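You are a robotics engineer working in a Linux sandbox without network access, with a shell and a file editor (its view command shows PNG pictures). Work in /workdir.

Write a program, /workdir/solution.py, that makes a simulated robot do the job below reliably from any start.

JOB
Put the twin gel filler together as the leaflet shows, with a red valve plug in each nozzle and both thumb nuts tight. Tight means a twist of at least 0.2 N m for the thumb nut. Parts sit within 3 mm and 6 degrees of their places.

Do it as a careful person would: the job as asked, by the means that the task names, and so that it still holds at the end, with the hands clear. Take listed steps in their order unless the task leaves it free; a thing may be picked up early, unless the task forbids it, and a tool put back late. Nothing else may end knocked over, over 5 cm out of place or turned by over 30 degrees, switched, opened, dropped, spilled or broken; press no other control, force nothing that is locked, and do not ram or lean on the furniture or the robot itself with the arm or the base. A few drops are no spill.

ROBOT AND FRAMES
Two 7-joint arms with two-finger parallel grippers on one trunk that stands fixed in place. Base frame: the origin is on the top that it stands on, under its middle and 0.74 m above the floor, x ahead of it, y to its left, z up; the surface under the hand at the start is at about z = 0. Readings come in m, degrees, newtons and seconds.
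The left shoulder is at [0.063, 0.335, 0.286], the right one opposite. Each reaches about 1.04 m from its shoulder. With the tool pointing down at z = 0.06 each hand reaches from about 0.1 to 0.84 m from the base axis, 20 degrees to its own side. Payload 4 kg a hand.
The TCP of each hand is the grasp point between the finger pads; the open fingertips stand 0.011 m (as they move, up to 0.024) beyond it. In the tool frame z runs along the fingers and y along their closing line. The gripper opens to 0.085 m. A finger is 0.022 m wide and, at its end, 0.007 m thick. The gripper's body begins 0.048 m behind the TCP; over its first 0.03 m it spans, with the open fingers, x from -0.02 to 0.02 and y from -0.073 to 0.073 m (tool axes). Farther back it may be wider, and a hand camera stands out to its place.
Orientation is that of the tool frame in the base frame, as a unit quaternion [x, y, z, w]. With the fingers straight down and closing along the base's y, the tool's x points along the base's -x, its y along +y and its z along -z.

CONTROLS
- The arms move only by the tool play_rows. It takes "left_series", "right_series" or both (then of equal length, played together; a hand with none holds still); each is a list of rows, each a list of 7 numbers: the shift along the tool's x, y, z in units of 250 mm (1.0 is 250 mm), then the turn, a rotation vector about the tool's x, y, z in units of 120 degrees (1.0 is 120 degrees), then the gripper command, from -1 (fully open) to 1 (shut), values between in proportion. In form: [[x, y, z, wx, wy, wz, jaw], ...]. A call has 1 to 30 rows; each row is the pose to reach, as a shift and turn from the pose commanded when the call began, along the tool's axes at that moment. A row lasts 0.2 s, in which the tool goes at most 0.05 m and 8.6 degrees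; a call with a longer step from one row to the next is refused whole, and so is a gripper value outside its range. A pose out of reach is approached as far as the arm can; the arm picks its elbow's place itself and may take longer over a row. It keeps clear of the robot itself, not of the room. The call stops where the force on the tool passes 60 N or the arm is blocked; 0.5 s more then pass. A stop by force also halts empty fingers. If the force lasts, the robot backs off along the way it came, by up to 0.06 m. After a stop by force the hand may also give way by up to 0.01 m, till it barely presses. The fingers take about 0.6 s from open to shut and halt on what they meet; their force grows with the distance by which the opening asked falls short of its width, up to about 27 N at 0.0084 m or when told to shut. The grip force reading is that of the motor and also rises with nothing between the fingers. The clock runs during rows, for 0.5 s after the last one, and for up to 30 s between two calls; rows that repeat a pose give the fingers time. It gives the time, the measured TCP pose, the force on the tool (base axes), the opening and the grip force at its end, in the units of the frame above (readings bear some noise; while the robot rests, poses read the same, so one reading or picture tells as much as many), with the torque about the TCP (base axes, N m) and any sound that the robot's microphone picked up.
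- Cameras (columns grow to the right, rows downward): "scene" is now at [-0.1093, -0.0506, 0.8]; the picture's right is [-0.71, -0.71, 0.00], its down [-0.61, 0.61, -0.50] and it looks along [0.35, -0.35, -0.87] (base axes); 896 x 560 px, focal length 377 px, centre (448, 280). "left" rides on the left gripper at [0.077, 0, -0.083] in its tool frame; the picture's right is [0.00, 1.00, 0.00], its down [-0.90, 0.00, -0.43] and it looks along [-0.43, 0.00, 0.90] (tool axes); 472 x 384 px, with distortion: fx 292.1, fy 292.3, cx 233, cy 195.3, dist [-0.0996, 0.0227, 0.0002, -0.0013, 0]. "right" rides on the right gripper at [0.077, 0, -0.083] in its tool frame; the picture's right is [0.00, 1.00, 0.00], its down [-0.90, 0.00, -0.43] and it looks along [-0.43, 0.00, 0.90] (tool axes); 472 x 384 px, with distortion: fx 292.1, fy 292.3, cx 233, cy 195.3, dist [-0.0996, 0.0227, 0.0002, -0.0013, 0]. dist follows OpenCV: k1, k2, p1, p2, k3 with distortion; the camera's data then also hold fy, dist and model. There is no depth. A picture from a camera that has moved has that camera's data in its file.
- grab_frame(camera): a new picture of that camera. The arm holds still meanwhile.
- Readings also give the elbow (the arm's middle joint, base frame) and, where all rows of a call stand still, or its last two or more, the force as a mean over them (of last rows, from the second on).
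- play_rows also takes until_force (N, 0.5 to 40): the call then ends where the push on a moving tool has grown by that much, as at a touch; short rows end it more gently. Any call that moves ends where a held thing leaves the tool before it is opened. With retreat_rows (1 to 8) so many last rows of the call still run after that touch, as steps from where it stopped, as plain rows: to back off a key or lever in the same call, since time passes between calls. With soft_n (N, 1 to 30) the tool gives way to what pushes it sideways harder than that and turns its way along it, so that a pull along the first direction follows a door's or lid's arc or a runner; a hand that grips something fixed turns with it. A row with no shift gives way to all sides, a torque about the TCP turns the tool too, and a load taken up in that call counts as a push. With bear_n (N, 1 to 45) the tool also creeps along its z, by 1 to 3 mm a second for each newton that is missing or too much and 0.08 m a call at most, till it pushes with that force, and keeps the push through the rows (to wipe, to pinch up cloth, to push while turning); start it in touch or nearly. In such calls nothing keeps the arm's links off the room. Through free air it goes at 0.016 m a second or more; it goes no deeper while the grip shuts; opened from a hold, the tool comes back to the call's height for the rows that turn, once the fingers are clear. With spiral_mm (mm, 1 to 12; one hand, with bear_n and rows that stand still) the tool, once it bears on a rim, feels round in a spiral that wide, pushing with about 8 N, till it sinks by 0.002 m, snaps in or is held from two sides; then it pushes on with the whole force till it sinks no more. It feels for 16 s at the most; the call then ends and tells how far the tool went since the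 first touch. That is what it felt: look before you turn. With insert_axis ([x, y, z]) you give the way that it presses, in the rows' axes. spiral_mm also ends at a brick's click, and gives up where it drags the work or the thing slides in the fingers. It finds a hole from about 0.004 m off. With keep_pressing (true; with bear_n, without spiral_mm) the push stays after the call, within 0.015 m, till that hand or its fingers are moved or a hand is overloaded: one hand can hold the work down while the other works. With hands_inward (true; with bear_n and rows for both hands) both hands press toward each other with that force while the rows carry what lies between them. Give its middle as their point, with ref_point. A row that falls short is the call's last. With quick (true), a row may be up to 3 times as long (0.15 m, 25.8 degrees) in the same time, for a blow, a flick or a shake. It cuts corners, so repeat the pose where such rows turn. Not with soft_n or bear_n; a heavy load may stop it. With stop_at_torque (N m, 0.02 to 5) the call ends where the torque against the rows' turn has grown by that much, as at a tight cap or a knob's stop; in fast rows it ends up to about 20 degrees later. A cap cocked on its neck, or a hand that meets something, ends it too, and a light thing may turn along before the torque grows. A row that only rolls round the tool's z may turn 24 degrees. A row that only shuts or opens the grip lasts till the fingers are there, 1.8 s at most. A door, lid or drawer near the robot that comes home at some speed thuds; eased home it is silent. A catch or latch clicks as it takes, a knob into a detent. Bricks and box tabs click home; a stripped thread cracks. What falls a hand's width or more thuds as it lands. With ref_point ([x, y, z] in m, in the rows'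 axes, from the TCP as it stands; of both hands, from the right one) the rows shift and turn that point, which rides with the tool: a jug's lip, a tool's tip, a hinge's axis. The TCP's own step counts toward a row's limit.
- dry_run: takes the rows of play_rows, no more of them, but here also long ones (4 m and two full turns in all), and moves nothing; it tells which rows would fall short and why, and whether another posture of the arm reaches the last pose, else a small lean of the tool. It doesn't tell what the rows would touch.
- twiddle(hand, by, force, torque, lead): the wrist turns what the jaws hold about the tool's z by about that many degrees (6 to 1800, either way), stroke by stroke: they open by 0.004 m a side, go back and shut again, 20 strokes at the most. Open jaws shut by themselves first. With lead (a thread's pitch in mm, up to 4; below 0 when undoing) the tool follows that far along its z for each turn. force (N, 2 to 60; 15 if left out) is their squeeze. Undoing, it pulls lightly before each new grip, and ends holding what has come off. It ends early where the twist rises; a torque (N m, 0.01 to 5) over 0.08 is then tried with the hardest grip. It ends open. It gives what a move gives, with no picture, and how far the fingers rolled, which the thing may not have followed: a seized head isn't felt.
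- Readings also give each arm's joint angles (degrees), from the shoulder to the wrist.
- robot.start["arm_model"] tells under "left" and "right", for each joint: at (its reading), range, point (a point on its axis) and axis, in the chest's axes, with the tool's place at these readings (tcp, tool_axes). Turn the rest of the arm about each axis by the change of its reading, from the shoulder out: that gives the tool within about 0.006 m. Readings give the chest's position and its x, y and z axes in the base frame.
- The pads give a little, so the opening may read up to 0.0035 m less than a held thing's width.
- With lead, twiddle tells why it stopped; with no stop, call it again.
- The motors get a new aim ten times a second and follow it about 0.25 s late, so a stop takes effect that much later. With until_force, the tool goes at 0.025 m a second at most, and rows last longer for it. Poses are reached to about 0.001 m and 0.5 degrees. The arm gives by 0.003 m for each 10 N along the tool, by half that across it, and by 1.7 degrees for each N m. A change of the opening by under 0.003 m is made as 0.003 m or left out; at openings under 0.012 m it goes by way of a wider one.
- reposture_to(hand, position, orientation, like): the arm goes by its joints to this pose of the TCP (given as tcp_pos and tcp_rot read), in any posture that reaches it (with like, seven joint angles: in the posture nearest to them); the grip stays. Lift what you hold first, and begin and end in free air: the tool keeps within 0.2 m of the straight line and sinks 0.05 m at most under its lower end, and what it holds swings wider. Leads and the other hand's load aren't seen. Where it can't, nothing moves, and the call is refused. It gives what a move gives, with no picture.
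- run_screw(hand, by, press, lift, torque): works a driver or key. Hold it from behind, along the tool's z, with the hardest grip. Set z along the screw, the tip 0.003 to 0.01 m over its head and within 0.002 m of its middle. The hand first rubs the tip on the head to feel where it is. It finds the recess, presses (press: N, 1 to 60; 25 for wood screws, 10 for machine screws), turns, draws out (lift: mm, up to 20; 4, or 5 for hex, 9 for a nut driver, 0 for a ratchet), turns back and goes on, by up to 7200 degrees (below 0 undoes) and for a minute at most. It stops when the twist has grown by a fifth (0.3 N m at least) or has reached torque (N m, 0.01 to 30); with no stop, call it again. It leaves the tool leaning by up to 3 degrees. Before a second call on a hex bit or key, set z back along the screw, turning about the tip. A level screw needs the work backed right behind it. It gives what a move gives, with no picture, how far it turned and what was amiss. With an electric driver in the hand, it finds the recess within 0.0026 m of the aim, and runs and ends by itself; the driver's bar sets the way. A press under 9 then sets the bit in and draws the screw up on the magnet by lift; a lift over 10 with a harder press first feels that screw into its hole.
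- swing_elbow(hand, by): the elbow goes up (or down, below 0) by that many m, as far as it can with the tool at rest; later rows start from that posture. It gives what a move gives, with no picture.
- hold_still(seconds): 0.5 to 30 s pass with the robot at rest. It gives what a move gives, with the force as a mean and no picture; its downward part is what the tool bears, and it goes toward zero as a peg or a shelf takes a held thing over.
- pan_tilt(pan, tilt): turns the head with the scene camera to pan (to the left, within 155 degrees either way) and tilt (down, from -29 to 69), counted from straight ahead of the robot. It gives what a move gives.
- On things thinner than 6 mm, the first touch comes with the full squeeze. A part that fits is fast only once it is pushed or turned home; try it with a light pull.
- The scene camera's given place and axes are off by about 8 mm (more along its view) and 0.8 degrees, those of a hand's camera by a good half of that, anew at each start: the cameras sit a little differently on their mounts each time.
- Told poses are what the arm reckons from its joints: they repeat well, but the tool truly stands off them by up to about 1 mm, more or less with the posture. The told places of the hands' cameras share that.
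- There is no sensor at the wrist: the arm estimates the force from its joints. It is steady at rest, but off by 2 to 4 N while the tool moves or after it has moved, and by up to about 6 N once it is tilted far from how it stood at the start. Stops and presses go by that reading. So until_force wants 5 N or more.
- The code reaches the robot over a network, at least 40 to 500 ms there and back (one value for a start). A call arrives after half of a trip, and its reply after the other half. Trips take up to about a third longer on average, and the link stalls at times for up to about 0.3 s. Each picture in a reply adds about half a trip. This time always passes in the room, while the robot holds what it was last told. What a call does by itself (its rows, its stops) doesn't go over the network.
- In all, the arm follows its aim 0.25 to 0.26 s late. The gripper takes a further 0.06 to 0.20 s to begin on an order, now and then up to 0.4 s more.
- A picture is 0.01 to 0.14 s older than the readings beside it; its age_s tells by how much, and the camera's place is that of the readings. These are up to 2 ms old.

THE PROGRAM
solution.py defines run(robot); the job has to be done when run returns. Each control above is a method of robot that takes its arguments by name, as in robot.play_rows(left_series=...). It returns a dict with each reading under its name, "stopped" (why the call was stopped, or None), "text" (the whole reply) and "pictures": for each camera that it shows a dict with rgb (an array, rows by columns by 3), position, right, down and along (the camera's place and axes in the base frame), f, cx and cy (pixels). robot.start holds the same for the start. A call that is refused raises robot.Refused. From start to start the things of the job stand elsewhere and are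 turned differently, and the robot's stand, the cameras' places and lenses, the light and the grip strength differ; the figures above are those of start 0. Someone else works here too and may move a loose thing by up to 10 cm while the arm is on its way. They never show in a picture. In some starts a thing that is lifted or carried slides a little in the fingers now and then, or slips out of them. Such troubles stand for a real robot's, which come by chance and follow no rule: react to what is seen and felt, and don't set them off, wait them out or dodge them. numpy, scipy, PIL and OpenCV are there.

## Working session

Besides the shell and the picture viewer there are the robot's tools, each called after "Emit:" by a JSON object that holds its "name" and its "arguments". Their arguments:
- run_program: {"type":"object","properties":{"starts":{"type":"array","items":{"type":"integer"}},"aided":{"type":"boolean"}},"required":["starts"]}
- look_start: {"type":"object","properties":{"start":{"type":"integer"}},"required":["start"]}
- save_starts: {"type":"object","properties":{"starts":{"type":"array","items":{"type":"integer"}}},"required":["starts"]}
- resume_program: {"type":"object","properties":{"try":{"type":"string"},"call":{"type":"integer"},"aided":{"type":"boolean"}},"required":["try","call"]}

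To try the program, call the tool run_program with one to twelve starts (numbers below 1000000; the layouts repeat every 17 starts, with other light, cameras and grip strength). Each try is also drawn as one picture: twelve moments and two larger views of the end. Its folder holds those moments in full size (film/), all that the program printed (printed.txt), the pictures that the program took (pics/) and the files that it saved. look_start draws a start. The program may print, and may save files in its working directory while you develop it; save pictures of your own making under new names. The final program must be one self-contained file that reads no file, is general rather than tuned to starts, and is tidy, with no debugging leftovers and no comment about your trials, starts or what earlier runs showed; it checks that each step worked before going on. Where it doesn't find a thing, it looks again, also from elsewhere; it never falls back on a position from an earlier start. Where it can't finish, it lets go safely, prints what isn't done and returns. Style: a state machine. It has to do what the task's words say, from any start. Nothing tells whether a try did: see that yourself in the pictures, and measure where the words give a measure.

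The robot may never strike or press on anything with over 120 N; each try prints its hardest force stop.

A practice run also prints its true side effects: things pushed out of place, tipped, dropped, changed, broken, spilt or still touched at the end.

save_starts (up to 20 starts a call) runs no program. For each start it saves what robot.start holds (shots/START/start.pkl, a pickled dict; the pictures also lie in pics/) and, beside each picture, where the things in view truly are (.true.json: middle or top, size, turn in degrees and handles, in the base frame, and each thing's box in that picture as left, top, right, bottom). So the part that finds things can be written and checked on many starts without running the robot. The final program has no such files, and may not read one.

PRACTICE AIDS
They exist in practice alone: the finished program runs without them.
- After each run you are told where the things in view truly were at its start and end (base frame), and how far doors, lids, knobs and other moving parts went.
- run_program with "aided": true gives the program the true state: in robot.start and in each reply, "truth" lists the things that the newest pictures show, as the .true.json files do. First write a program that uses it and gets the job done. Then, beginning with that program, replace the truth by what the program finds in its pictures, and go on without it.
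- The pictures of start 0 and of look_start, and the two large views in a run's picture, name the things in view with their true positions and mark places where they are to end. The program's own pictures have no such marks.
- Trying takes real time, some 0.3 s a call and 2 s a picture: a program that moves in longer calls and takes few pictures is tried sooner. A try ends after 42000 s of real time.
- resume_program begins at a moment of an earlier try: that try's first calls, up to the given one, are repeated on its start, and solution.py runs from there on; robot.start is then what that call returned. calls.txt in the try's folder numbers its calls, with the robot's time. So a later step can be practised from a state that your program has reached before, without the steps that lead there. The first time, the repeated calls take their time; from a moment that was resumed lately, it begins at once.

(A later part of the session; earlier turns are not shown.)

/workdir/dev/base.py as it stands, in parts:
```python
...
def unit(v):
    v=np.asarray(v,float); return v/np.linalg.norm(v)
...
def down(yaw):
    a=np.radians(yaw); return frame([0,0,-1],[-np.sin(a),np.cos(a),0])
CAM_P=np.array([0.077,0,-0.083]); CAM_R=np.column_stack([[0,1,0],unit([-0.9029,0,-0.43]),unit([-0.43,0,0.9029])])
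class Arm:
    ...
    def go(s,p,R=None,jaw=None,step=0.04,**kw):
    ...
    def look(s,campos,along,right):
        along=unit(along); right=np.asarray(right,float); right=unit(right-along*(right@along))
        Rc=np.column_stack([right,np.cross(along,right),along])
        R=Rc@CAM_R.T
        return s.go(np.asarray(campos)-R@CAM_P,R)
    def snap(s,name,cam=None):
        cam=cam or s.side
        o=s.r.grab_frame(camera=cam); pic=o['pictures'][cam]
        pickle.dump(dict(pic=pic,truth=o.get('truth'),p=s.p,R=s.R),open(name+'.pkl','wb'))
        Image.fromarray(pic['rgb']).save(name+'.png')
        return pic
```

Emit:
{"name": "run_program", "arguments": {"starts": [10], "aided": true}}

```text
start 10: the program ran to its end; ended at 14 s after 15 calls; force stops 0; side effects: none; picture: runs/002_start10/film.png
truly, at the start (base frame, m): drip pan middle [0.692, 0.525, 0.015], turned -49.0 degrees; nozzle plate middle [0.658, 0.679, 0.022], turned -135.0 degrees; nozzle middle [0.242, 0.361, 0.029], turned 122.0 degrees; valve plug middle [0.468, 0.709, 0.018], turned 142.0 degrees; barrel middle [0.375, 0.389, 0.036], turned -135.0 degrees; piston middle [0.549, 0.344, 0.047], turned -164.0 degrees; nozzle middle [0.342, 0.192, 0.029], turned 133.0 degrees; valve plug middle [0.224, 0.469, 0.018], turned 110.0 degrees; barrel middle [0.195, 0.228, 0.028], turned 80.0 degrees; clamp plate middle [0.599, 0.737, 0.022], turned -135.0 degrees; push bar middle [0.365, 0.546, 0.015], turned -152.0 degrees; thumb nut middle [0.163, 0.301, 0.01], turned 61.0 degrees; thumb nut middle [0.261, 0.448, 0.014], turned 161.0 degrees; filler base middle [0.492, 0.498, 0.092], turned -135.0 degrees; filler board middle [0.46, 0.53, 0.018], turned -135.0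 degrees; leaflet middle [0.699, 0.22, 0.133], turned -122.0 degrees
truly, at the end (base frame, m): drip pan middle [0.692, 0.525, 0.015], turned -49.0 degrees; nozzle plate middle [0.658, 0.679, 0.022], turned -135.0 degrees; nozzle middle [0.242, 0.361, 0.029], turned 122.0 degrees; barrel middle [0.375, 0.389, 0.036], turned -135.0 degrees; piston middle [0.549, 0.344, 0.047], turned -164.0 degrees; nozzle middle [0.342, 0.192, 0.029], turned 133.0 degrees; valve plug middle [0.224, 0.469, 0.018], turned 110.0 degrees; barrel middle [0.195, 0.228, 0.028], turned 80.0 degrees; clamp plate middle [0.599, 0.737, 0.022], turned -135.0 degrees; push bar middle [0.365, 0.546, 0.015], turned -152.0 degrees; thumb nut middle [0.163, 0.301, 0.01], turned 61.0 degrees; thumb nut middle [0.261, 0.448, 0.014], turned 161.0 degrees; leaflet middle [0.699, 0.22, 0.133], turned -122.0 degrees; filler base middle [0.492, 0.498, 0.092], turned -135.0 degrees; filler board middle [0.46, 0.53, 0.018], turned -135.0 degrees
 'filler board', 'centre': [0.46, 0.53, 0.018], 'size': [0.72, 0.32, 0.036], 'yaw': -135.0, 'tilt': 0, 'foot_top_z': [0.0, 0.036]}, {'name': 'leaflet', 'centre': [0.699, 0.22, 0.133], 'size': [0.42, 0.193, 0.265], 'yaw': -122.0, 'tilt': 0, 'foot_top_z': [0.0, 0.265]}]
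[{'name': 'leaflet', 'centre': [0.699, 0.22, 0.133], 'size': [0.42, 0.193, 0.265], 'yaw': -122.0, 'tilt': 0, 'foot_top_z': [0.0, 0.265]}]
go [0.434 0.523 0.363] -> [0.4339 0.5226 0.3632] [-1.7, 15.9, 35.6, 79.9, -9.1, 87.1, -143.3] None
time: 1.5
left_tcp_pos: [0.4339, 0.5226, 0.3632]
left_tcp_rot: [0.0, 1.0, 0.0, 0.0]
left_contact_force: [-1.5, 0.4, 1.5]
left_torque: [-0.04, -0.24, 0.06]
left_gripper_width: 0.0852
left_grasp_force: 0.1
left_joint angles: [-1.7, 15.9, 35.6, 79.9, -9.1, 87.1, -143.3]
left_elbow: [0.1779, 0.3402, 0.69]
right_tcp_pos: [0.3742, 0.042, 0.3323]
right_tcp_rot: [0.001, 1.0, 0.0, 0.001]
right_contact_force: [0.1, 0.0, 0.0]
right_torque: [0.01, 0.03, -0.01]
right_gripper_width: 0.0852
right_grasp_force: 0.1
right_joint angles: [49.8, 24.4, 0.2, 70.6, 0.0, 85.0, 130.2]
right_elbow: [0.176, -0.2013, 0.6691]
left joints allow a turn about the tool's z of: [330.0, -70.0]
chest position: [0.0002, -0.0, 0.2858]
chest axes: [[1.0, 0.0, 0.0], [0.0, 1.0, 0.0], [0.0, 0.0, 1.0]]
head pan, tilt: [28.7, 54.5]
dict_keys(['stopped', 'text', 'time', 'left_tcp_pos', 'left_tcp_rot', 'left_contact_force', 'left_torque', 'left_gripper_width', 'left_grasp_force', 'left_joint angles', 'left_elbow', 'right_tcp_pos', 'right_tcp_rot', 'right_contact_force', 'right_torque', 'right_gripper_width', 'right_grasp_force', 'right_joint angles', 'right_elbow', "left joints allow a turn about the tool's z of", 'chest position', 'chest axes', 'head pan, tilt', 'truth', 'pictures'])
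dict_keys([])
go [0.459 0.37  0.269] -> [0.4518 0.4084 0.2911] [-15.9, 41.6, 58.6, 116.3, -71.8, 117.4, -175.3] None
go [0.703 0.371 0.25 ] -> [0.4542 0.4071 0.2898] [-15.9, 41.9, 58.2, 116.7, -72.5, 117.4, -175.2] None
go [0.635 0.26  0.25 ] -> [0.4569 0.4039 0.2877] [-15.3, 41.9, 58.3, 117.2, -73.2, 116.9, -175.8] None
go [0.566 0.15  0.25 ] -> [0.4594 0.3948 0.2857] [-13.2, 42.6, 60.1, 119.4, -74.5, 117.5, -175.4] None
go [0.65  0.404 0.148] -> [0.4656 0.395  0.2795] [-13.3, 43.7, 59.3, 119.8, -76.2, 117.2, -175.3] None
go [0.581 0.294 0.148] -> [0.471  0.3879 0.2699] [-11.8, 45.3, 60.2, 122.0, -78.5, 117.4, -175.4] None
go [0.512 0.184 0.148] -> [0.4955 0.2696 0.1995] [-21.7, 42.4, 14.5, 144.9, -107.4, 84.9, -167.5] None
```

```bash
cd /workdir && ls runs/002_start10 runs/002_start10/*/; cat runs/002_start10/calls.txt | cut -c1-200; python3 -c "
from PIL import Image
im=Image.open('runs/002_start10/all.png'); im.resize((472*2,384*2),Image.LANCZOS).save('/tmp/a.png')"
```

```text
runs/002_start10:
all.pkl
all.png
calls.txt
film
film.png
leaf0.pkl
leaf0.png
leaf1.pkl
leaf1.png
leaf2.pkl
leaf2.png
leaf3.pkl
leaf3.png
leaf4.pkl
leaf4.png
leaf5.pkl
leaf5.png
pics
printed.txt
solution.py

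runs/002_start10/film/:
00_0s.png
01_0s.png
02_5s.png
03_5s.png
04_5s.png
05_5s.png
06_11s.png
07_11s.png
08_11s.png
09_11s.png
10_14s.png
11_14s.png

runs/002_start10/pics/:
000_left.json
000_left.png
000_right.json
000_right.png
000_scene.json
000_scene.png
004_left.json
004_left.png
006_left.json
006_left.png
008_left.json
008_left.png
010_left.json
010_left.png
012_left.json
012_left.png
015_left.json
015_left.png
017_left.json
017_left.png
1 1.5 s play_rows
2 5.4 s play_rows
3 5.6 s grab_frame
4 6.6 s play_rows
5 6.8 s grab_frame
6 7.8 s play_rows
7 7.9 s grab_frame
8 8.9 s play_rows
9 9.1 s grab_frame
10 10.1 s play_rows
11 10.2 s grab_frame
12 11.3 s play_rows
13 11.4 s grab_frame
14 13.9 s play_rows
15 14.1 s grab_frame
```

View /workdir/runs/002_start10/film.png

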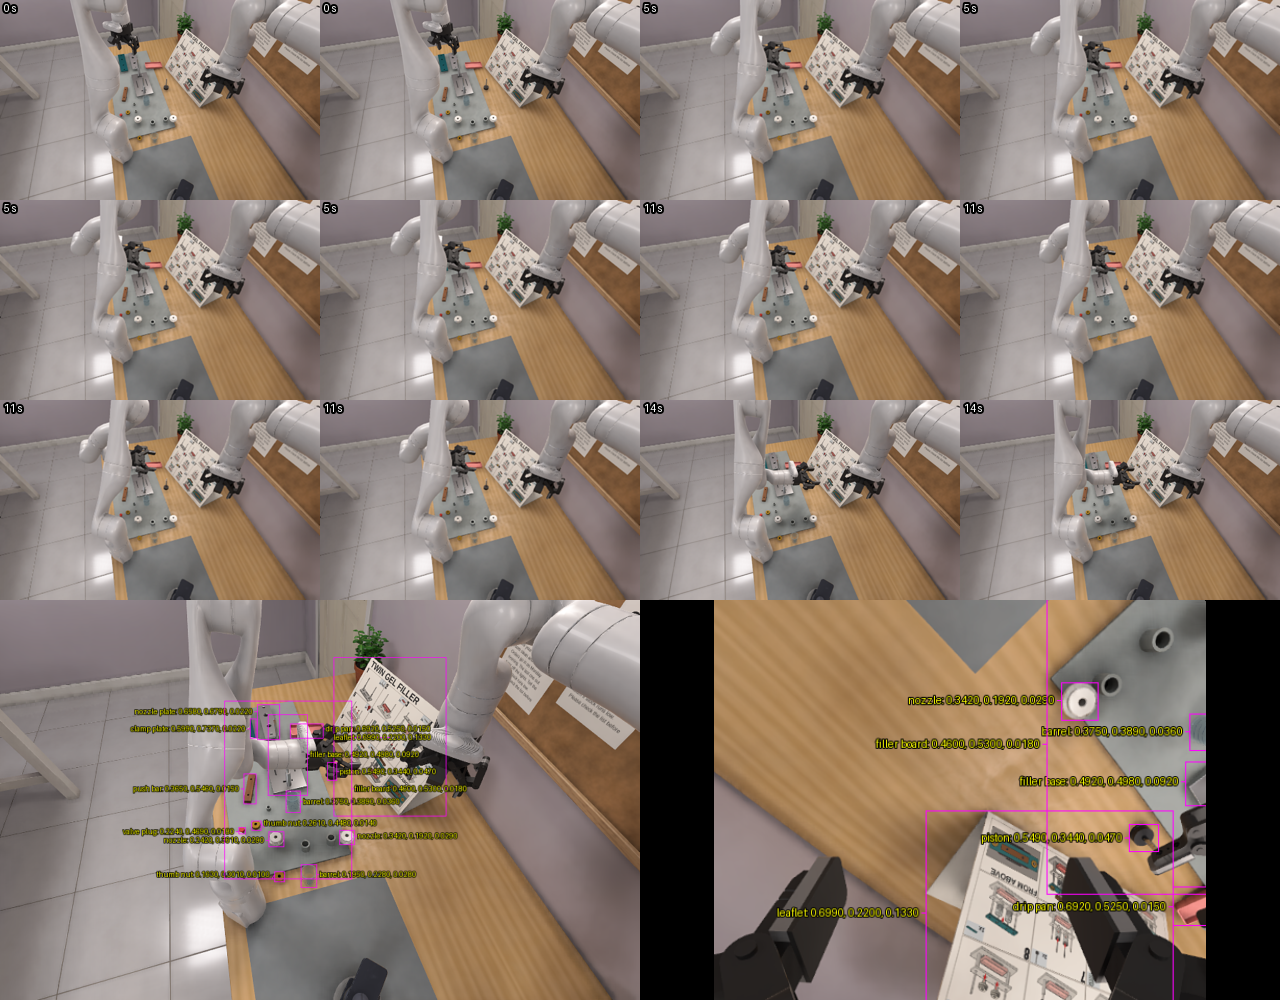

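```bash
cd /workdir && cat dev/base.py > solution.py; cat >> solution.py <<'EOF'
def run(robot):
    lf=[t for t in robot.start['truth'] if t['name']=='leaflet']
    c=np.array(lf[0]['centre']); yaw=np.radians(lf[0]['yaw'])
    u=np.array([np.cos(yaw),np.sin(yaw),0]); n=np.array([-u[1],u[0],0])
    b=np.array([t for t in robot.start['truth'] if t['name']=='filler base'][0]['centre'])
    if n@(b-c)<0: n=-n
    N=unit(n*0.75+np.array([0,0,0.66])); right=np.cross([0,0,1],n); up=np.cross(N,right)
    l=Arm(robot,'left'); r=Arm(robot,'right')
    r.go([0.3,-0.2,0.35])
    o=l.go(l.p+[0,0,0.05])
    l.look(c+N*0.40,-N,-right); l.snap('all')
    k=0
    for v in (0.07,0,-0.07):
        for h in (-0.15,-0.05,0.05,0.15):
            l.look(c+N*0.19+right*h+up*(v+0.03),-N,-right); l.snap(f'leaf{k}'); k+=1
EOF
```

```text
(no output)
```

Emit:
{"name": "run_program", "arguments": {"starts": [10], "aided": true}}

```text
start 10: the program ran to its end; ended at 33 s after 28 calls; force stops 0; side effects: none; picture: runs/003_start10/film.png
truly, at the start (base frame, m): drip pan middle [0.692, 0.525, 0.015], turned -49.0 degrees; nozzle plate middle [0.658, 0.679, 0.022], turned -135.0 degrees; nozzle middle [0.242, 0.361, 0.029], turned 122.0 degrees; valve plug middle [0.468, 0.709, 0.018], turned 142.0 degrees; barrel middle [0.375, 0.389, 0.036], turned -135.0 degrees; piston middle [0.549, 0.344, 0.047], turned -164.0 degrees; nozzle middle [0.342, 0.192, 0.029], turned 133.0 degrees; valve plug middle [0.224, 0.469, 0.018], turned 110.0 degrees; barrel middle [0.195, 0.228, 0.028], turned 80.0 degrees; clamp plate middle [0.599, 0.737, 0.022], turned -135.0 degrees; push bar middle [0.365, 0.546, 0.015], turned -152.0 degrees; thumb nut middle [0.163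, 0.301, 0.01], turned 61.0 degrees; thumb nut middle [0.261, 0.448, 0.014], turned 161.0 degrees; filler base middle [0.492, 0.498, 0.092], turned -135.0 degrees; filler board middle [0.46, 0.53, 0.018], turned -135.0 degrees; leaflet middle [0.699, 0.22, 0.133], turned -122.0 degrees
truly, at the end (base frame, m): drip pan middle [0.692, 0.525, 0.015], turned -49.0 degrees; nozzle middle [0.242, 0.361, 0.029], turned 122.0 degrees; barrel middle [0.375, 0.389, 0.036], turned -135.0 degrees; piston middle [0.549, 0.344, 0.047], turned -164.0 degrees; nozzle middle [0.342, 0.192, 0.029], turned 133.0 degrees; valve plug middle [0.224, 0.469, 0.018], turned 110.0 degrees; barrel middle [0.195, 0.228, 0.028], turned 80.0 degrees; thumb nut middle [0.163, 0.301, 0.01], turned 61.0 degrees; thumb nut middle [0.261, 0.448, 0.014], turned 161.0 degrees; leaflet middle [0.699, 0.22, 0.133], turned -122.0 degrees; filler base middle [0.492, 0.498, 0.092], turned -135.0 degrees
go [ 0.3  -0.2   0.35] -> [ 0.3004 -0.1994  0.3506] [33.9, -5.3, 5.0, 103.5, 0.5, 81.8, 150.9] None
go [0.434 0.523 0.363] -> [0.4341 0.5227 0.3641] [-1.7, 15.8, 35.6, 79.8, -9.1, 87.2, -143.3] None
go [0.532 0.324 0.351] -> [0.5313 0.3259 0.3503] [9.2, 9.1, 22.4, 93.5, -22.0, 63.0, -128.3] None
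go [0.801 0.333 0.288] -> [0.8023 0.3327 0.288 ] [-0.3, 51.8, 21.0, 34.4, -32.5, 78.9, -135.1] None
go [0.748 0.248 0.288] -> [0.7487 0.2476 0.2878] [11.3, 40.9, 21.8, 56.7, -29.9, 66.8, -137.0] None
go [0.695 0.163 0.288] -> [0.6953 0.1625 0.2882] [23.2, 34.4, 23.3, 68.7, -26.8, 59.7, -144.4] None
go [0.642 0.079 0.288] -> [0.642  0.0795 0.2872] [35.8, 30.9, 25.1, 75.1, -22.7, 55.6, -154.8] None
go [0.762 0.357 0.235] -> [0.763  0.3566 0.2347] [-0.2, 45.6, 20.0, 57.1, -33.9, 64.9, -124.5] None
go [0.709 0.273 0.235] -> [0.7083 0.2722 0.2356] [11.0, 36.9, 21.2, 73.9, -31.7, 55.4, -129.5] None
go [0.656 0.188 0.235] -> [0.6564 0.1879 0.2347] [22.7, 31.1, 22.3, 84.6, -29.2, 48.3, -137.0] None
go [0.603 0.103 0.235] -> [0.6026 0.1032 0.2347] [36.5, 27.5, 24.6, 91.1, -25.2, 43.4, -149.0] None
go [0.723 0.382 0.183] -> [0.7226 0.3813 0.1814] [-2.3, 43.3, 18.6, 72.0, -36.8, 55.2, -115.1] None
go [0.67  0.297 0.183] -> [0.6698 0.2982 0.1824] [7.3, 35.1, 17.9, 87.6, -35.2, 44.8, -120.0] None
go [0.617 0.212 0.183] -> [0.617  0.2126 0.1827] [19.1, 29.6, 18.8, 97.8, -33.8, 37.9, -128.1] None
go [0.564 0.128 0.183] -> [0.5635 0.1272 0.1821] [34.6, 26.0, 21.9, 104.7, -30.5, 31.6, -141.0] None
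```

```bash
cd /workdir && python3 -c "
from PIL import Image
im=Image.open('runs/003_start10/all.png').rotate(180); im.resize((472*3,384*3),Image.LANCZOS).save('/tmp/a.png')"
```

```text
(no output)
```

View /tmp/a.png

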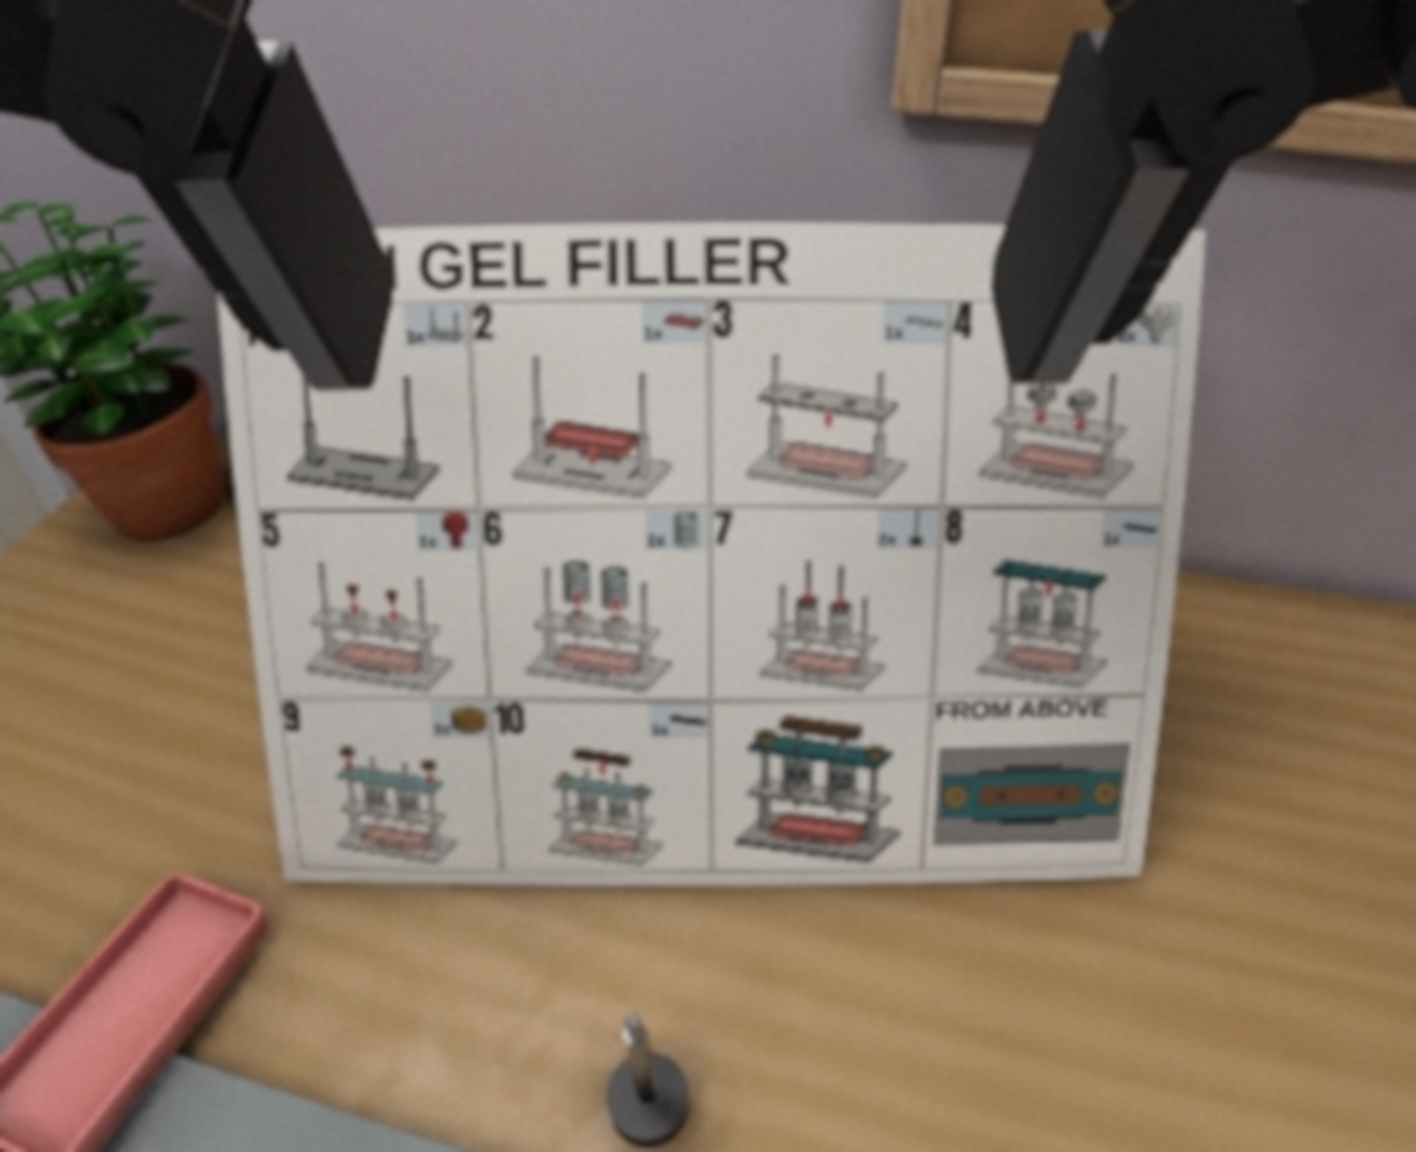

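```bash
cd /workdir && python3 -c "
from PIL import Image
W=Image.new('RGB',(472*4,384*3))
for k in range(12):
    im=Image.open(f'runs/003_start10/leaf{k}.png').rotate(180); W.paste(im,((k%4)*472,(k//4)*384))
W.save('/tmp/a.png')"
```

```text
(no output)
```

View /tmp/a.png

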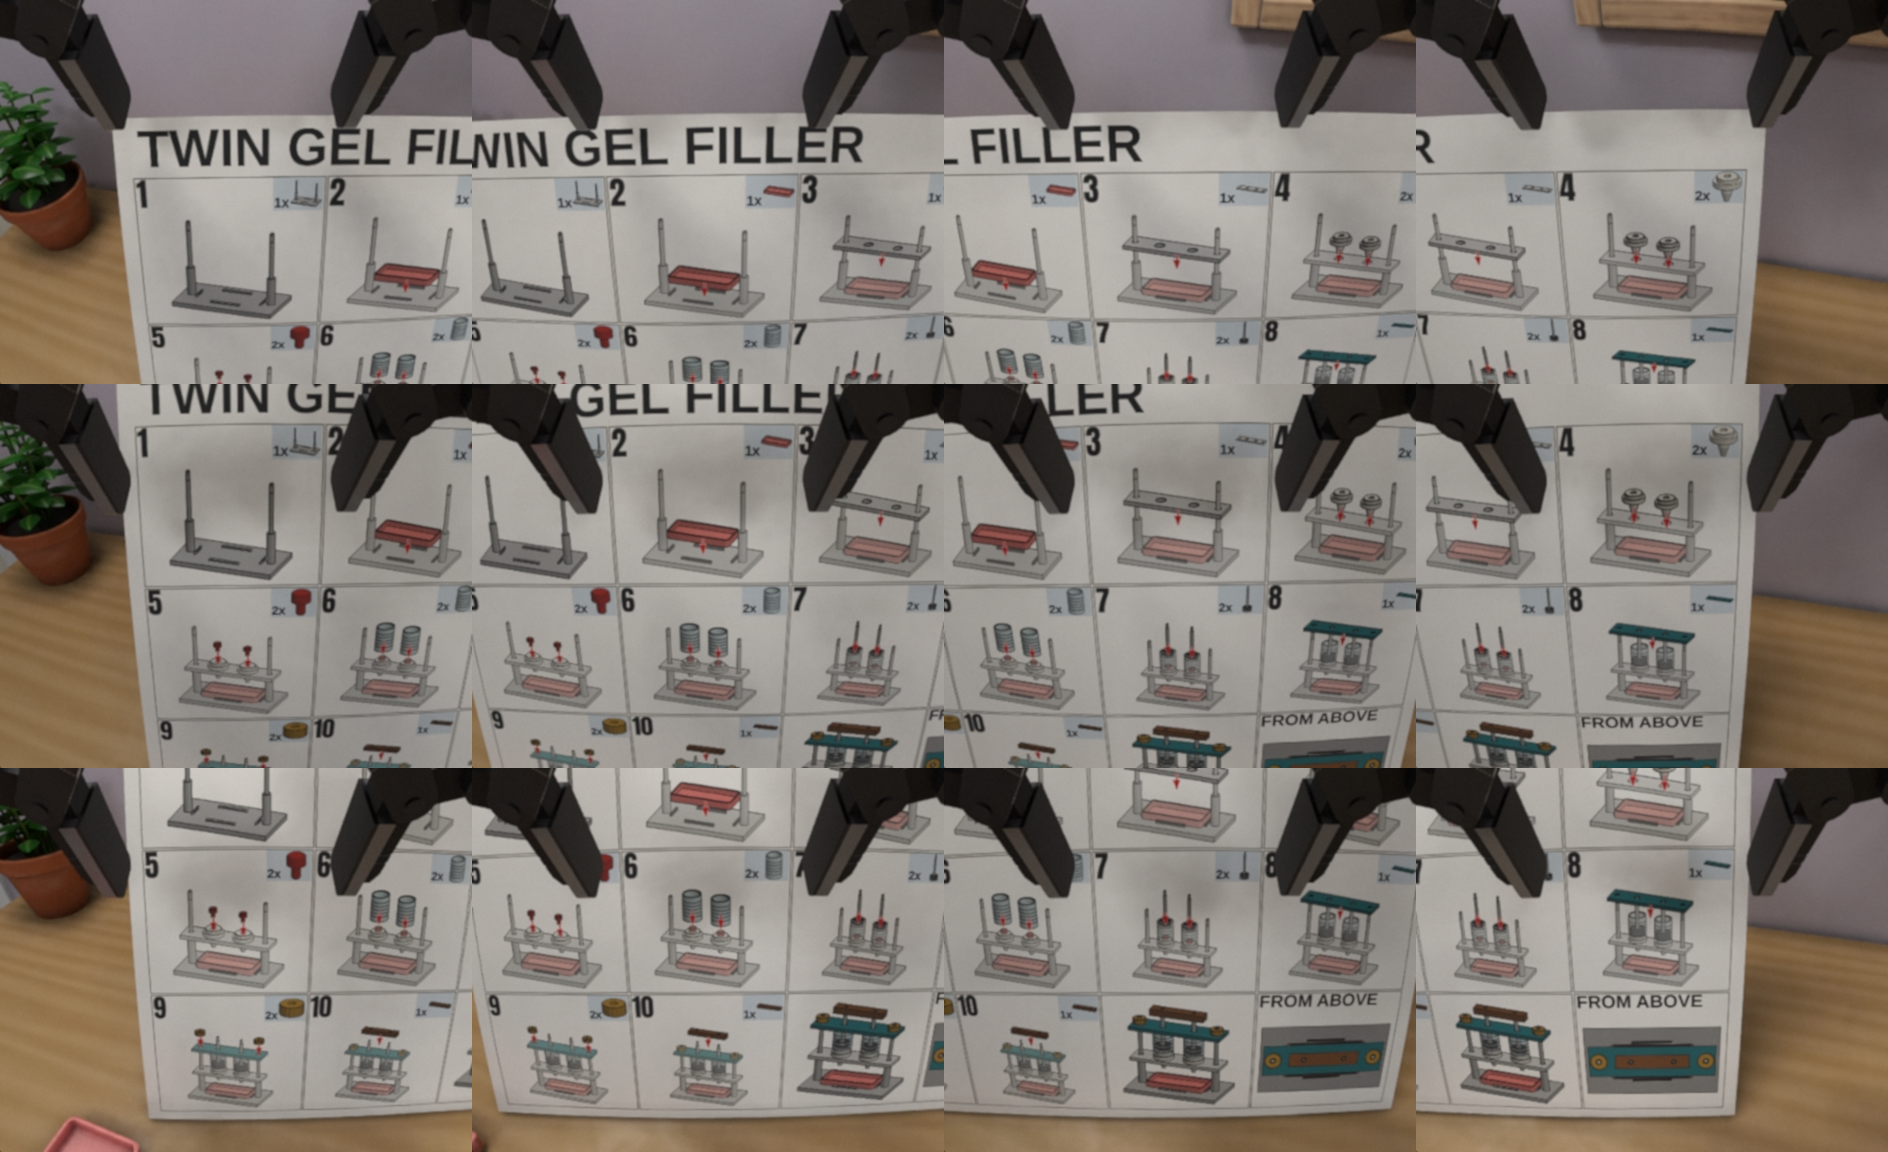

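```bash
cd /workdir && python3 -c "
from PIL import Image
import pickle, numpy as np
W=Image.new('RGB',(472*4,384*4))
k=0
for i in range(17):
    s=pickle.load(open(f'shots/{i}/start.pkl','rb'))
    side='left' if i in (2,10) else 'right'
    p=s['pictures'][side]
    from scipy.spatial.transform import Rotation as Rot
    R=Rot.from_quat(s[side+'_tcp_rot']).as_matrix()
    print(i,side,p['f'],p['fy'],p['cx'],p['cy'],p['dist'],np.round(R.T@(p['position']-s[side+'_tcp_pos']),4),np.round(R.T@p['along'],3),'scene f',s['pictures']['scene']['f'])
    if i!=16: W.paste(Image.fromarray(p['rgb']),((k%4)*472,(k//4)*384)); k+=1
W.save('/tmp/a.png')"; pip list 2>/dev/null; which gcc g++ cc; free -g
```

```text
0 right 292.1 292.3 233.0 195.3 [-0.0996  0.0227  0.0002 -0.0013  0.    ] [ 0.0771 -0.0007 -0.0833] [-0.43  -0.     0.903] scene f 376.8
1 right 292.1 292.3 233.0 195.3 [-0.0996  0.0227  0.0002 -0.0013  0.    ] [ 0.0776 -0.0008 -0.0833] [-0.432 -0.001  0.902] scene f 446.4
2 left 292.1 292.3 233.0 195.3 [-0.0996  0.0227  0.0002 -0.0013  0.    ] [ 0.0773 -0.0013 -0.0829] [-0.429  0.     0.903] scene f 343.3
3 right 292.1 292.3 233.0 195.3 [-0.0996  0.0227  0.0002 -0.0013  0.    ] [ 0.0776 -0.0004 -0.0834] [-0.433  0.001  0.902] scene f 444.5
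4 right 292.1 292.3 233.0 195.3 [-0.0996  0.0227  0.0002 -0.0013  0.    ] [ 0.0765 -0.0008 -0.0835] [-0.431 -0.001  0.903] scene f 462.6
5 right 292.1 292.3 233.0 195.3 [-0.0996  0.0227  0.0002 -0.0013  0.    ] [ 0.0764 -0.0009 -0.0833] [-0.43  -0.002  0.903] scene f 359.0
6 right 292.1 292.3 233.0 195.3 [-0.0996  0.0227  0.0002 -0.0013  0.    ] [ 0.0779  0.0005 -0.0838] [-0.43  -0.001  0.903] scene f 373.9
7 right 292.1 292.3 233.0 195.3 [-0.0996  0.0227  0.0002 -0.0013  0.    ] [ 0.0781 -0.0003 -0.0835] [-0.43   0.     0.903] scene f 464.0
8 right 292.1 292.3 233.0 195.3 [-0.0996  0.0227  0.0002 -0.0013  0.    ] [ 0.0779 -0.0006 -0.0835] [-0.43  -0.     0.903] scene f 463.7
9 right 292.1 292.3 233.0 195.3 [-0.0996  0.0227  0.0002 -0.0013  0.    ] [ 0.0766 -0.001  -0.0838] [-0.428  0.003  0.904] scene f 423.1
10 left 292.1 292.3 233.0 195.3 [-0.0996  0.0227  0.0002 -0.0013  0.    ] [ 0.0774 -0.0011 -0.083 ] [-0.431 -0.     0.903] scene f 440.9
11 right 292.1 292.3 233.0 195.3 [-0.0996  0.0227  0.0002 -0.0013  0.    ] [ 0.0763 -0.0011 -0.0833] [-0.431  0.     0.902] scene f 426.7
12 right 292.1 292.3 233.0 195.3 [-0.0996  0.0227  0.0002 -0.0013  0.    ] [ 0.0776 -0.0007 -0.0839] [-0.43   0.001  0.903] scene f 367.8
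13 right 292.1 292.3 233.0 195.3 [-0.0996  0.0227  0.0002 -0.0013  0.    ] [ 0.0778  0.0006 -0.0834] [-0.43   0.001  0.903] scene f 438.8
14 right 292.1 292.3 233.0 195.3 [-0.0996  0.0227  0.0002 -0.0013  0.    ] [ 0.078   0.0007 -0.0835] [-0.43  -0.001  0.903] scene f 430.5
15 right 292.1 292.3 233.0 195.3 [-0.0996  0.0227  0.0002 -0.0013  0.    ] [ 0.0758  0.0001 -0.0837] [-0.43   0.001  0.903] scene f 397.3
16 right 292.1 292.3 233.0 195.3 [-0.0996  0.0227  0.0002 -0.0013  0.    ] [ 0.0758 -0.0004 -0.0834] [-0.43  -0.     0.902] scene f 349.8
               total        used        free      shared  buff/cache   available
Mem:               3           0           3           0           0           3
Swap:              0           0           0which: no gcc in (/usr/local/sbin:/usr/local/bin:/usr/sbin:/usr/bin:/sbin:/bin)
which: no g++ in (/usr/local/sbin:/usr/local/bin:/usr/sbin:/usr/bin:/sbin:/bin)
which: no cc in (/usr/local/sbin:/usr/local/bin:/usr/sbin:/usr/bin:/sbin:/bin)
```

View /tmp/a.png

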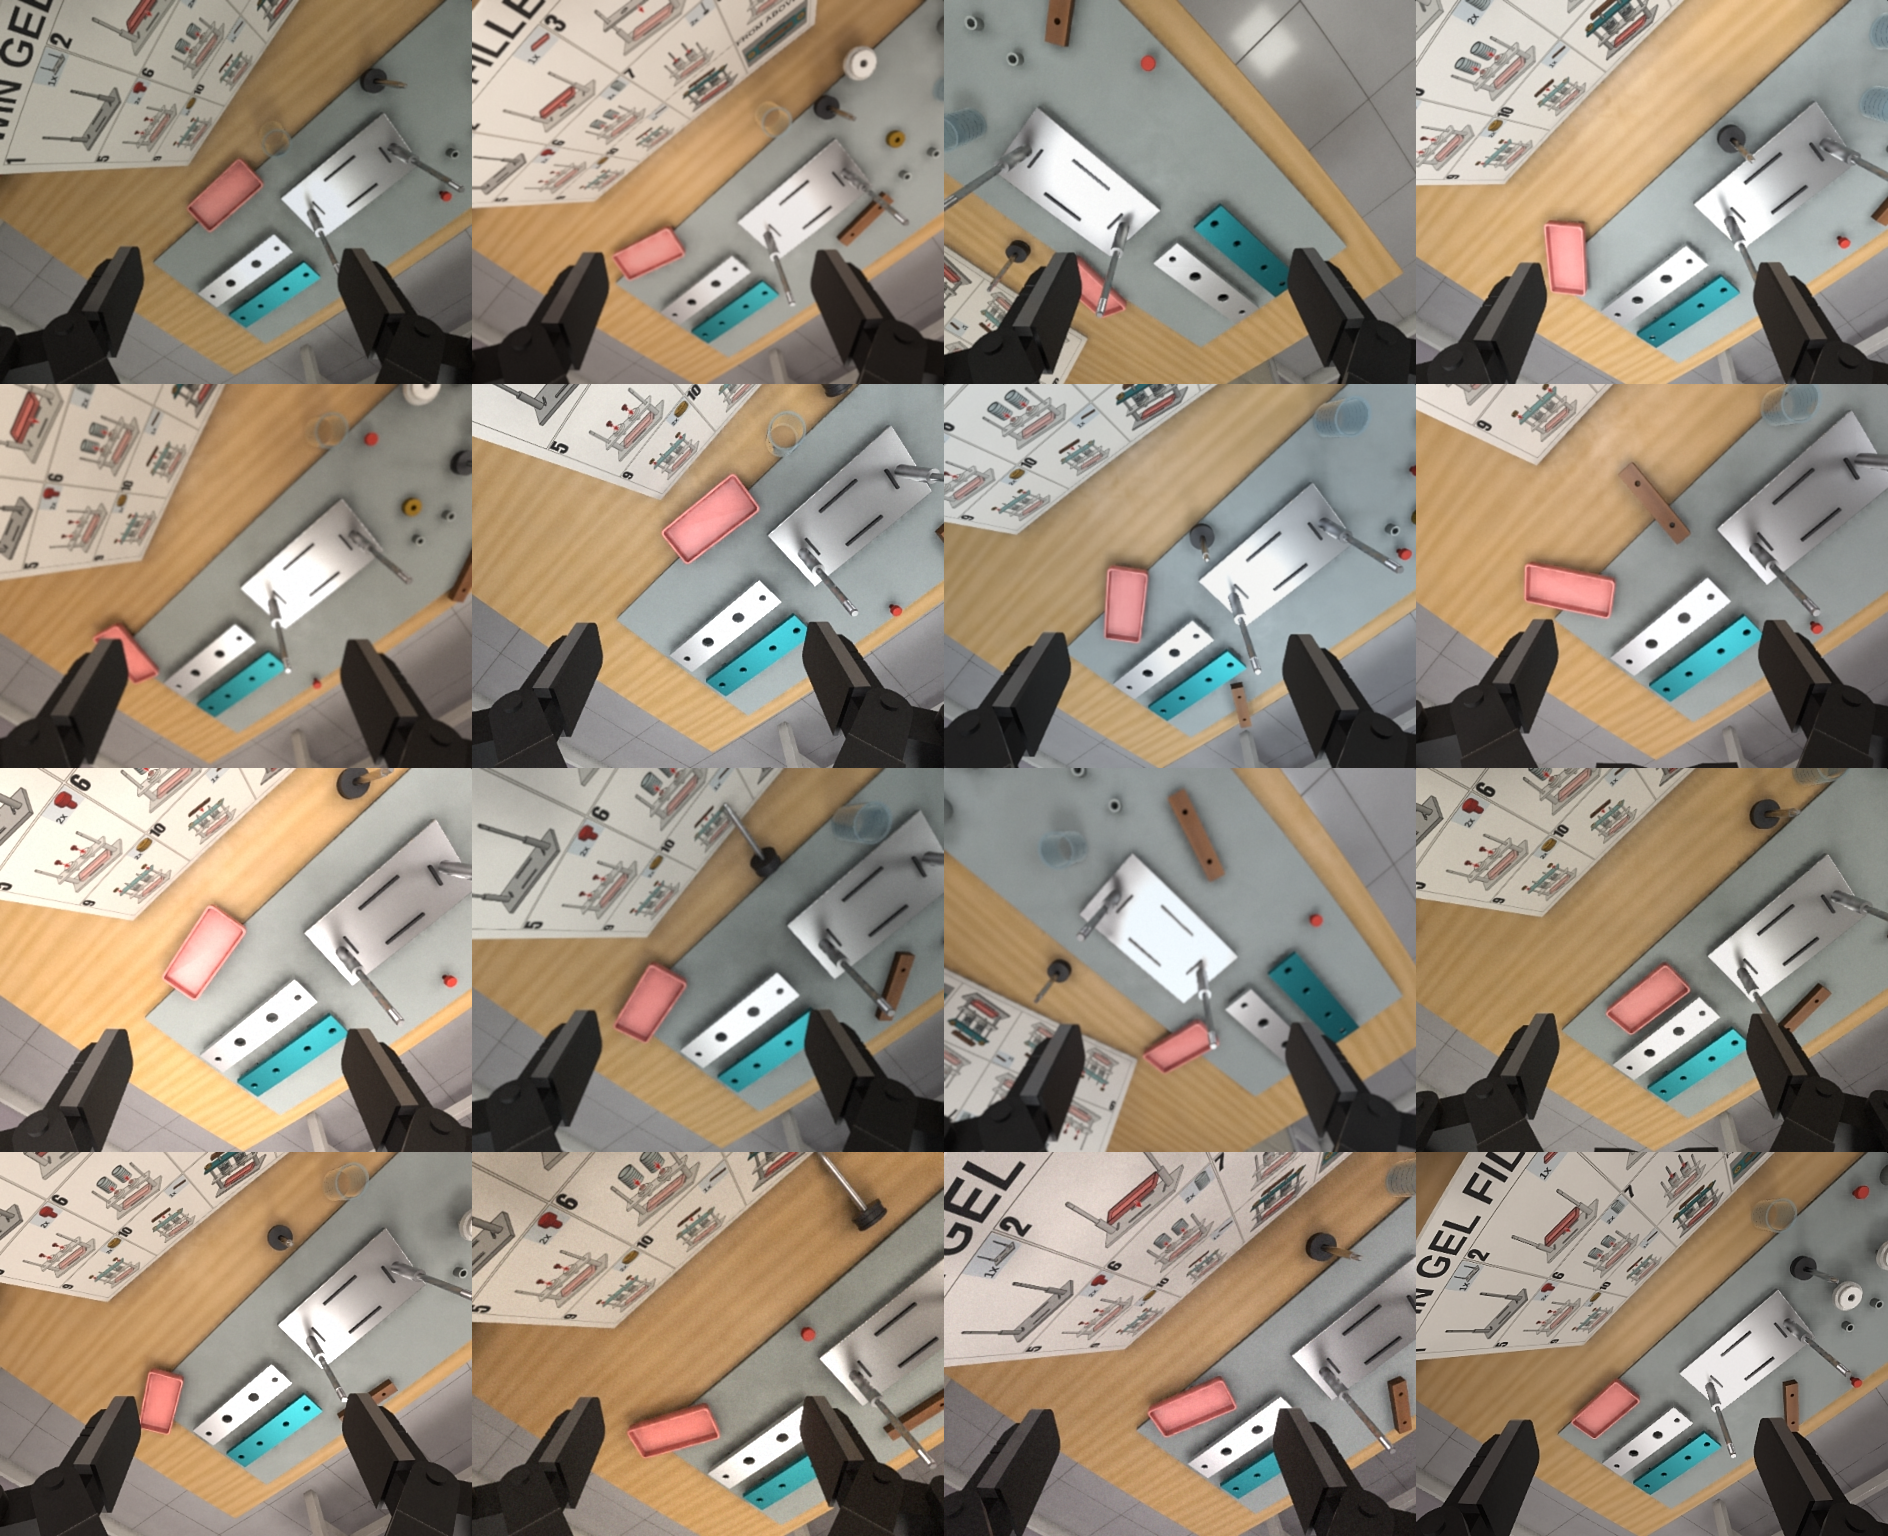

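```bash
cd /workdir && cat dev/base.py > solution.py; cat >> solution.py <<'EOF'
def view(a,name,target,dist,yaw,lean,zmin=0.0):
    R=down(yaw)@Rot.from_euler('y',-lean,degrees=True).as_matrix()
    Rc=R@CAM_R
    cam=np.asarray(target)-Rc[:,2]*dist
    p=cam-R@CAM_P
    hi=max(p[2],a.p[2],zmin)
    if zmin:
        a.go([a.p[0],a.p[1],hi]); a.go([p[0],p[1],hi],R)
    a.go(p,R); a.snap(name)
def run(robot):
    l=Arm(robot,'left'); r=Arm(robot,'right')
    l.go([0.45,0.25,0.36])
    k=0
    for yaw in (0,-45,-90,-135,45,90):
        view(r,f'plates{k}',[0.70,-0.485,0.026],0.22,yaw,25 if yaw in(45,90,-135) else 10,0.26); k+=1
    k=0
    for yaw in (90,45,0,-45,-90,-135):
        view(r,f'base{k}',[0.499,-0.35,0.06],0.27,yaw,0,0.26); k+=1
    view(r,'base6',[0.499,-0.35,0.10],0.24,-135,-30,0.26)
    view(r,'post0',[0.4424,-0.2934,0.14],0.14,-135,-30,0.26)
    view(r,'pan0',[0.606,-0.587,0.016],0.17,-135,0,0.26)
    view(r,'pan1',[0.606,-0.587,0.016],0.17,-90,-15,0.26)
    view(r,'bar0',[0.607,-0.25,0.015],0.16,0,0,0.26)
    view(r,'bar1',[0.607,-0.25,0.015],0.16,-90,-15,0.26)
    view(r,'plug0',[0.552,-0.144,0.018],0.13,-90,-10,0.26)
    view(r,'plug1',[0.552,-0.144,0.018],0.12,-90,-35)
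    view(r,'nut0',[0.443,-0.071,0.014],0.13,-90,0,0.2)
    view(r,'nut1',[0.443,-0.071,0.014],0.12,-90,-25)
    view(r,'noz0',[0.332,-0.167,0.029],0.15,-90,0,0.2)
    view(r,'noz1',[0.332,-0.167,0.029],0.15,-90,-35)
    view(r,'pis0',[0.358,-0.284,0.06],0.18,-90,-25,0.26)
    view(r,'barrel0',[0.288,-0.346,0.03],0.17,-135,-10,0.26)
    view(r,'barrel1',[0.307,0.033,0.02],0.14,-90,0,0.26)
    view(r,'barrel2',[0.307,0.033,0.02],0.14,-45,0)
    c=np.array([0.267,-0.535,0.133]); n=unit([1,1,0])
    N=unit(n*0.75+np.array([0,0,0.66])); right=np.cross([0,0,1],n); up=np.cross(N,right)
    r.go([r.p[0],r.p[1],0.3]); r.go([0.4,-0.35,0.3],down(-135))
    r.look(c+N*0.16+right*0.05+up*(-0.07),-N,-right); r.snap('leaf')
EOF
```

```text
(no output)
```

Emit:
{"name": "run_program", "arguments": {"starts": [15], "aided": true}}

```text
start 15: the program ran to its end; ended at 100 s after 109 calls; force stops 0; side effects: none; picture: runs/004_start15/film.png
truly, at the start (base frame, m): drip pan middle [0.606, -0.587, 0.016], turned 135.0 degrees; nozzle plate middle [0.679, -0.516, 0.022], turned 135.0 degrees; nozzle middle [0.332, -0.167, 0.029], turned -170.0 degrees; valve plug middle [0.552, -0.144, 0.018], turned 164.0 degrees; barrel middle [0.288, -0.346, 0.028], turned 58.0 degrees; piston middle [0.358, -0.284, 0.055], turned -133.0 degrees; nozzle middle [0.393, -0.22, 0.029], turned -142.0 degrees; valve plug middle [0.255, -0.225, 0.018], turned 174.0 degrees; barrel middle [0.307, 0.033, 0.02], turned 45.0 degrees; piston middle [0.187, -0.166, 0.055], turned -112.0 degrees; clamp plate middle [0.738, -0.457, 0.022], turned 135.0 degrees; push bar middle [0.607, -0.25, 0.015], turned 14.0 degrees; thumb nut middle [0.443, -0.071, 0.014], turned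 -78.0 degrees; thumb nut middle [0.388, -0.032, 0.014], turned -158.0 degrees; leaflet middle [0.267, -0.535, 0.133], turned 135.0 degrees; filler base middle [0.499, -0.35, 0.092], turned 135.0 degrees
truly, at the end (base frame, m): drip pan middle [0.605, -0.587, 0.016], turned 135.0 degrees; nozzle plate middle [0.679, -0.516, 0.022], turned 135.0 degrees; nozzle middle [0.332, -0.167, 0.029], turned -170.0 degrees; valve plug middle [0.551, -0.144, 0.018], turned 164.0 degrees; barrel middle [0.288, -0.346, 0.028], turned 58.0 degrees; piston middle [0.358, -0.284, 0.055], turned -133.0 degrees; nozzle middle [0.392, -0.22, 0.029], turned -142.0 degrees; valve plug middle [0.254, -0.225, 0.018], turned 174.0 degrees; barrel middle [0.307, 0.033, 0.02], turned 45.0 degrees; piston middle [0.187, -0.166, 0.055], turned -112.0 degrees; clamp plate middle [0.737, -0.457, 0.022], turned 135.0 degrees; push bar middle [0.606, -0.25, 0.015], turned 14.0 degrees; thumb nut middle [0.443, -0.071, 0.014], turned -78.0 degrees; thumb nut middle [0.387, -0.032, 0.014], turned -158.0 degrees; leaflet middle [0.267, -0.535, 0.133], turned 135.0 degrees; filler base middle [0.466, -0.357, 0.092], turned 140.0 degrees
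.3, -175.6] None
go [ 0.552 -0.171  0.048] -> [ 0.6078 -0.2603  0.2556] [35.8, 66.2, 104.9, 65.6, -75.9, 117.0, -175.6] None
go [ 0.552 -0.179  0.024] -> [ 0.6057 -0.2595  0.2526] [36.0, 67.0, 106.0, 66.9, -77.0, 117.5, -175.2] None
go [ 0.606 -0.26   0.253] -> [ 0.6058 -0.2596  0.2526] [36.0, 67.0, 106.0, 66.8, -77.0, 117.5, -175.2] None
go [ 0.443 -0.092  0.253] -> [ 0.602  -0.2578  0.2517] [36.7, 67.1, 106.3, 68.1, -76.7, 117.3, -175.6] None
go [ 0.443 -0.092  0.048] -> [ 0.5959 -0.254   0.2446] [38.3, 68.5, 108.3, 71.3, -77.5, 117.4, -175.4] None
go [ 0.443 -0.105  0.026] -> [ 0.5891 -0.2504  0.2378] [39.3, 68.9, 108.1, 73.7, -77.3, 117.1, -175.6] None
go [ 0.589 -0.25   0.238] -> [ 0.5891 -0.2506  0.2378] [39.3, 68.9, 108.0, 73.7, -77.3, 117.1, -175.6] None
go [ 0.332 -0.18   0.238] -> [ 0.5782 -0.2491  0.2367] [40.9, 69.4, 109.9, 77.2, -77.0, 117.3, -175.0] None
go [ 0.332 -0.18   0.081] -> [ 0.5567 -0.2449  0.2228] [43.9, 71.6, 112.3, 83.6, -76.4, 117.3, -175.2] None
go [ 0.332 -0.207  0.065] -> [ 0.5363 -0.2425  0.2092] [45.0, 72.0, 111.5, 88.9, -75.5, 117.5, -175.3] None
go [ 0.536 -0.242  0.26 ] -> [ 0.5352 -0.2445  0.2256] [44.7, 70.1, 111.8, 87.8, -74.3, 118.1, -175.1] None
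go [ 0.358 -0.317  0.26 ] -> [ 0.5163 -0.2532  0.2284] [45.0, 68.2, 111.1, 91.4, -71.3, 117.5, -175.4] None
go [ 0.358 -0.317  0.132] -> [ 0.3659 -0.3201  0.1392] [31.6, 63.2, 101.2, 128.3, -61.5, 106.8, -172.2] None
go [ 0.366 -0.32   0.26 ] -> [ 0.3603 -0.3177  0.2104] [33.9, 61.3, 112.9, 121.2, -52.4, 117.4, -175.4] None
go [ 0.277 -0.357  0.26 ] -> [ 0.3568 -0.3198  0.2119] [33.5, 60.9, 113.4, 121.8, -51.7, 117.2, -175.3] None
go [ 0.277 -0.357  0.099] -> [ 0.2947 -0.3493  0.127 ] [25.2, 79.6, 131.8, 144.0, -47.2, 117.5, -175.5] None
go [ 0.295 -0.349  0.26 ] -> [ 0.2935 -0.3495  0.1392] [25.7, 77.6, 133.5, 143.1, -45.3, 117.0, -175.7] None
go [0.307 0.016 0.26 ] -> [ 0.2922 -0.3455  0.1402] [26.5, 77.4, 134.0, 143.4, -44.8, 117.0, -175.6] None
go [0.307 0.016 0.063] -> [ 0.2922 -0.3456  0.1402] [26.5, 77.5, 134.0, 143.3, -44.8, 117.0, -175.6] None
go [0.319 0.021 0.063] -> [ 0.2928 -0.3386  0.1392] [28.0, 77.9, 134.2, 143.5, -44.7, 117.3, -175.5] None
go [ 0.293 -0.339  0.3  ] -> [ 0.2927 -0.3387  0.1391] [28.0, 77.8, 134.2, 143.5, -44.7, 117.3, -175.5] None
go [ 0.4  -0.35  0.3 ] -> [ 0.2927 -0.3387  0.1391] [28.0, 77.8, 134.2, 143.5, -44.7, 117.3, -175.5] None
go [ 0.276 -0.455  0.14 ] -> [ 0.2927 -0.3387  0.1391] [28.0, 77.9, 134.2, 143.5, -44.7, 117.3, -175.5] None
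```

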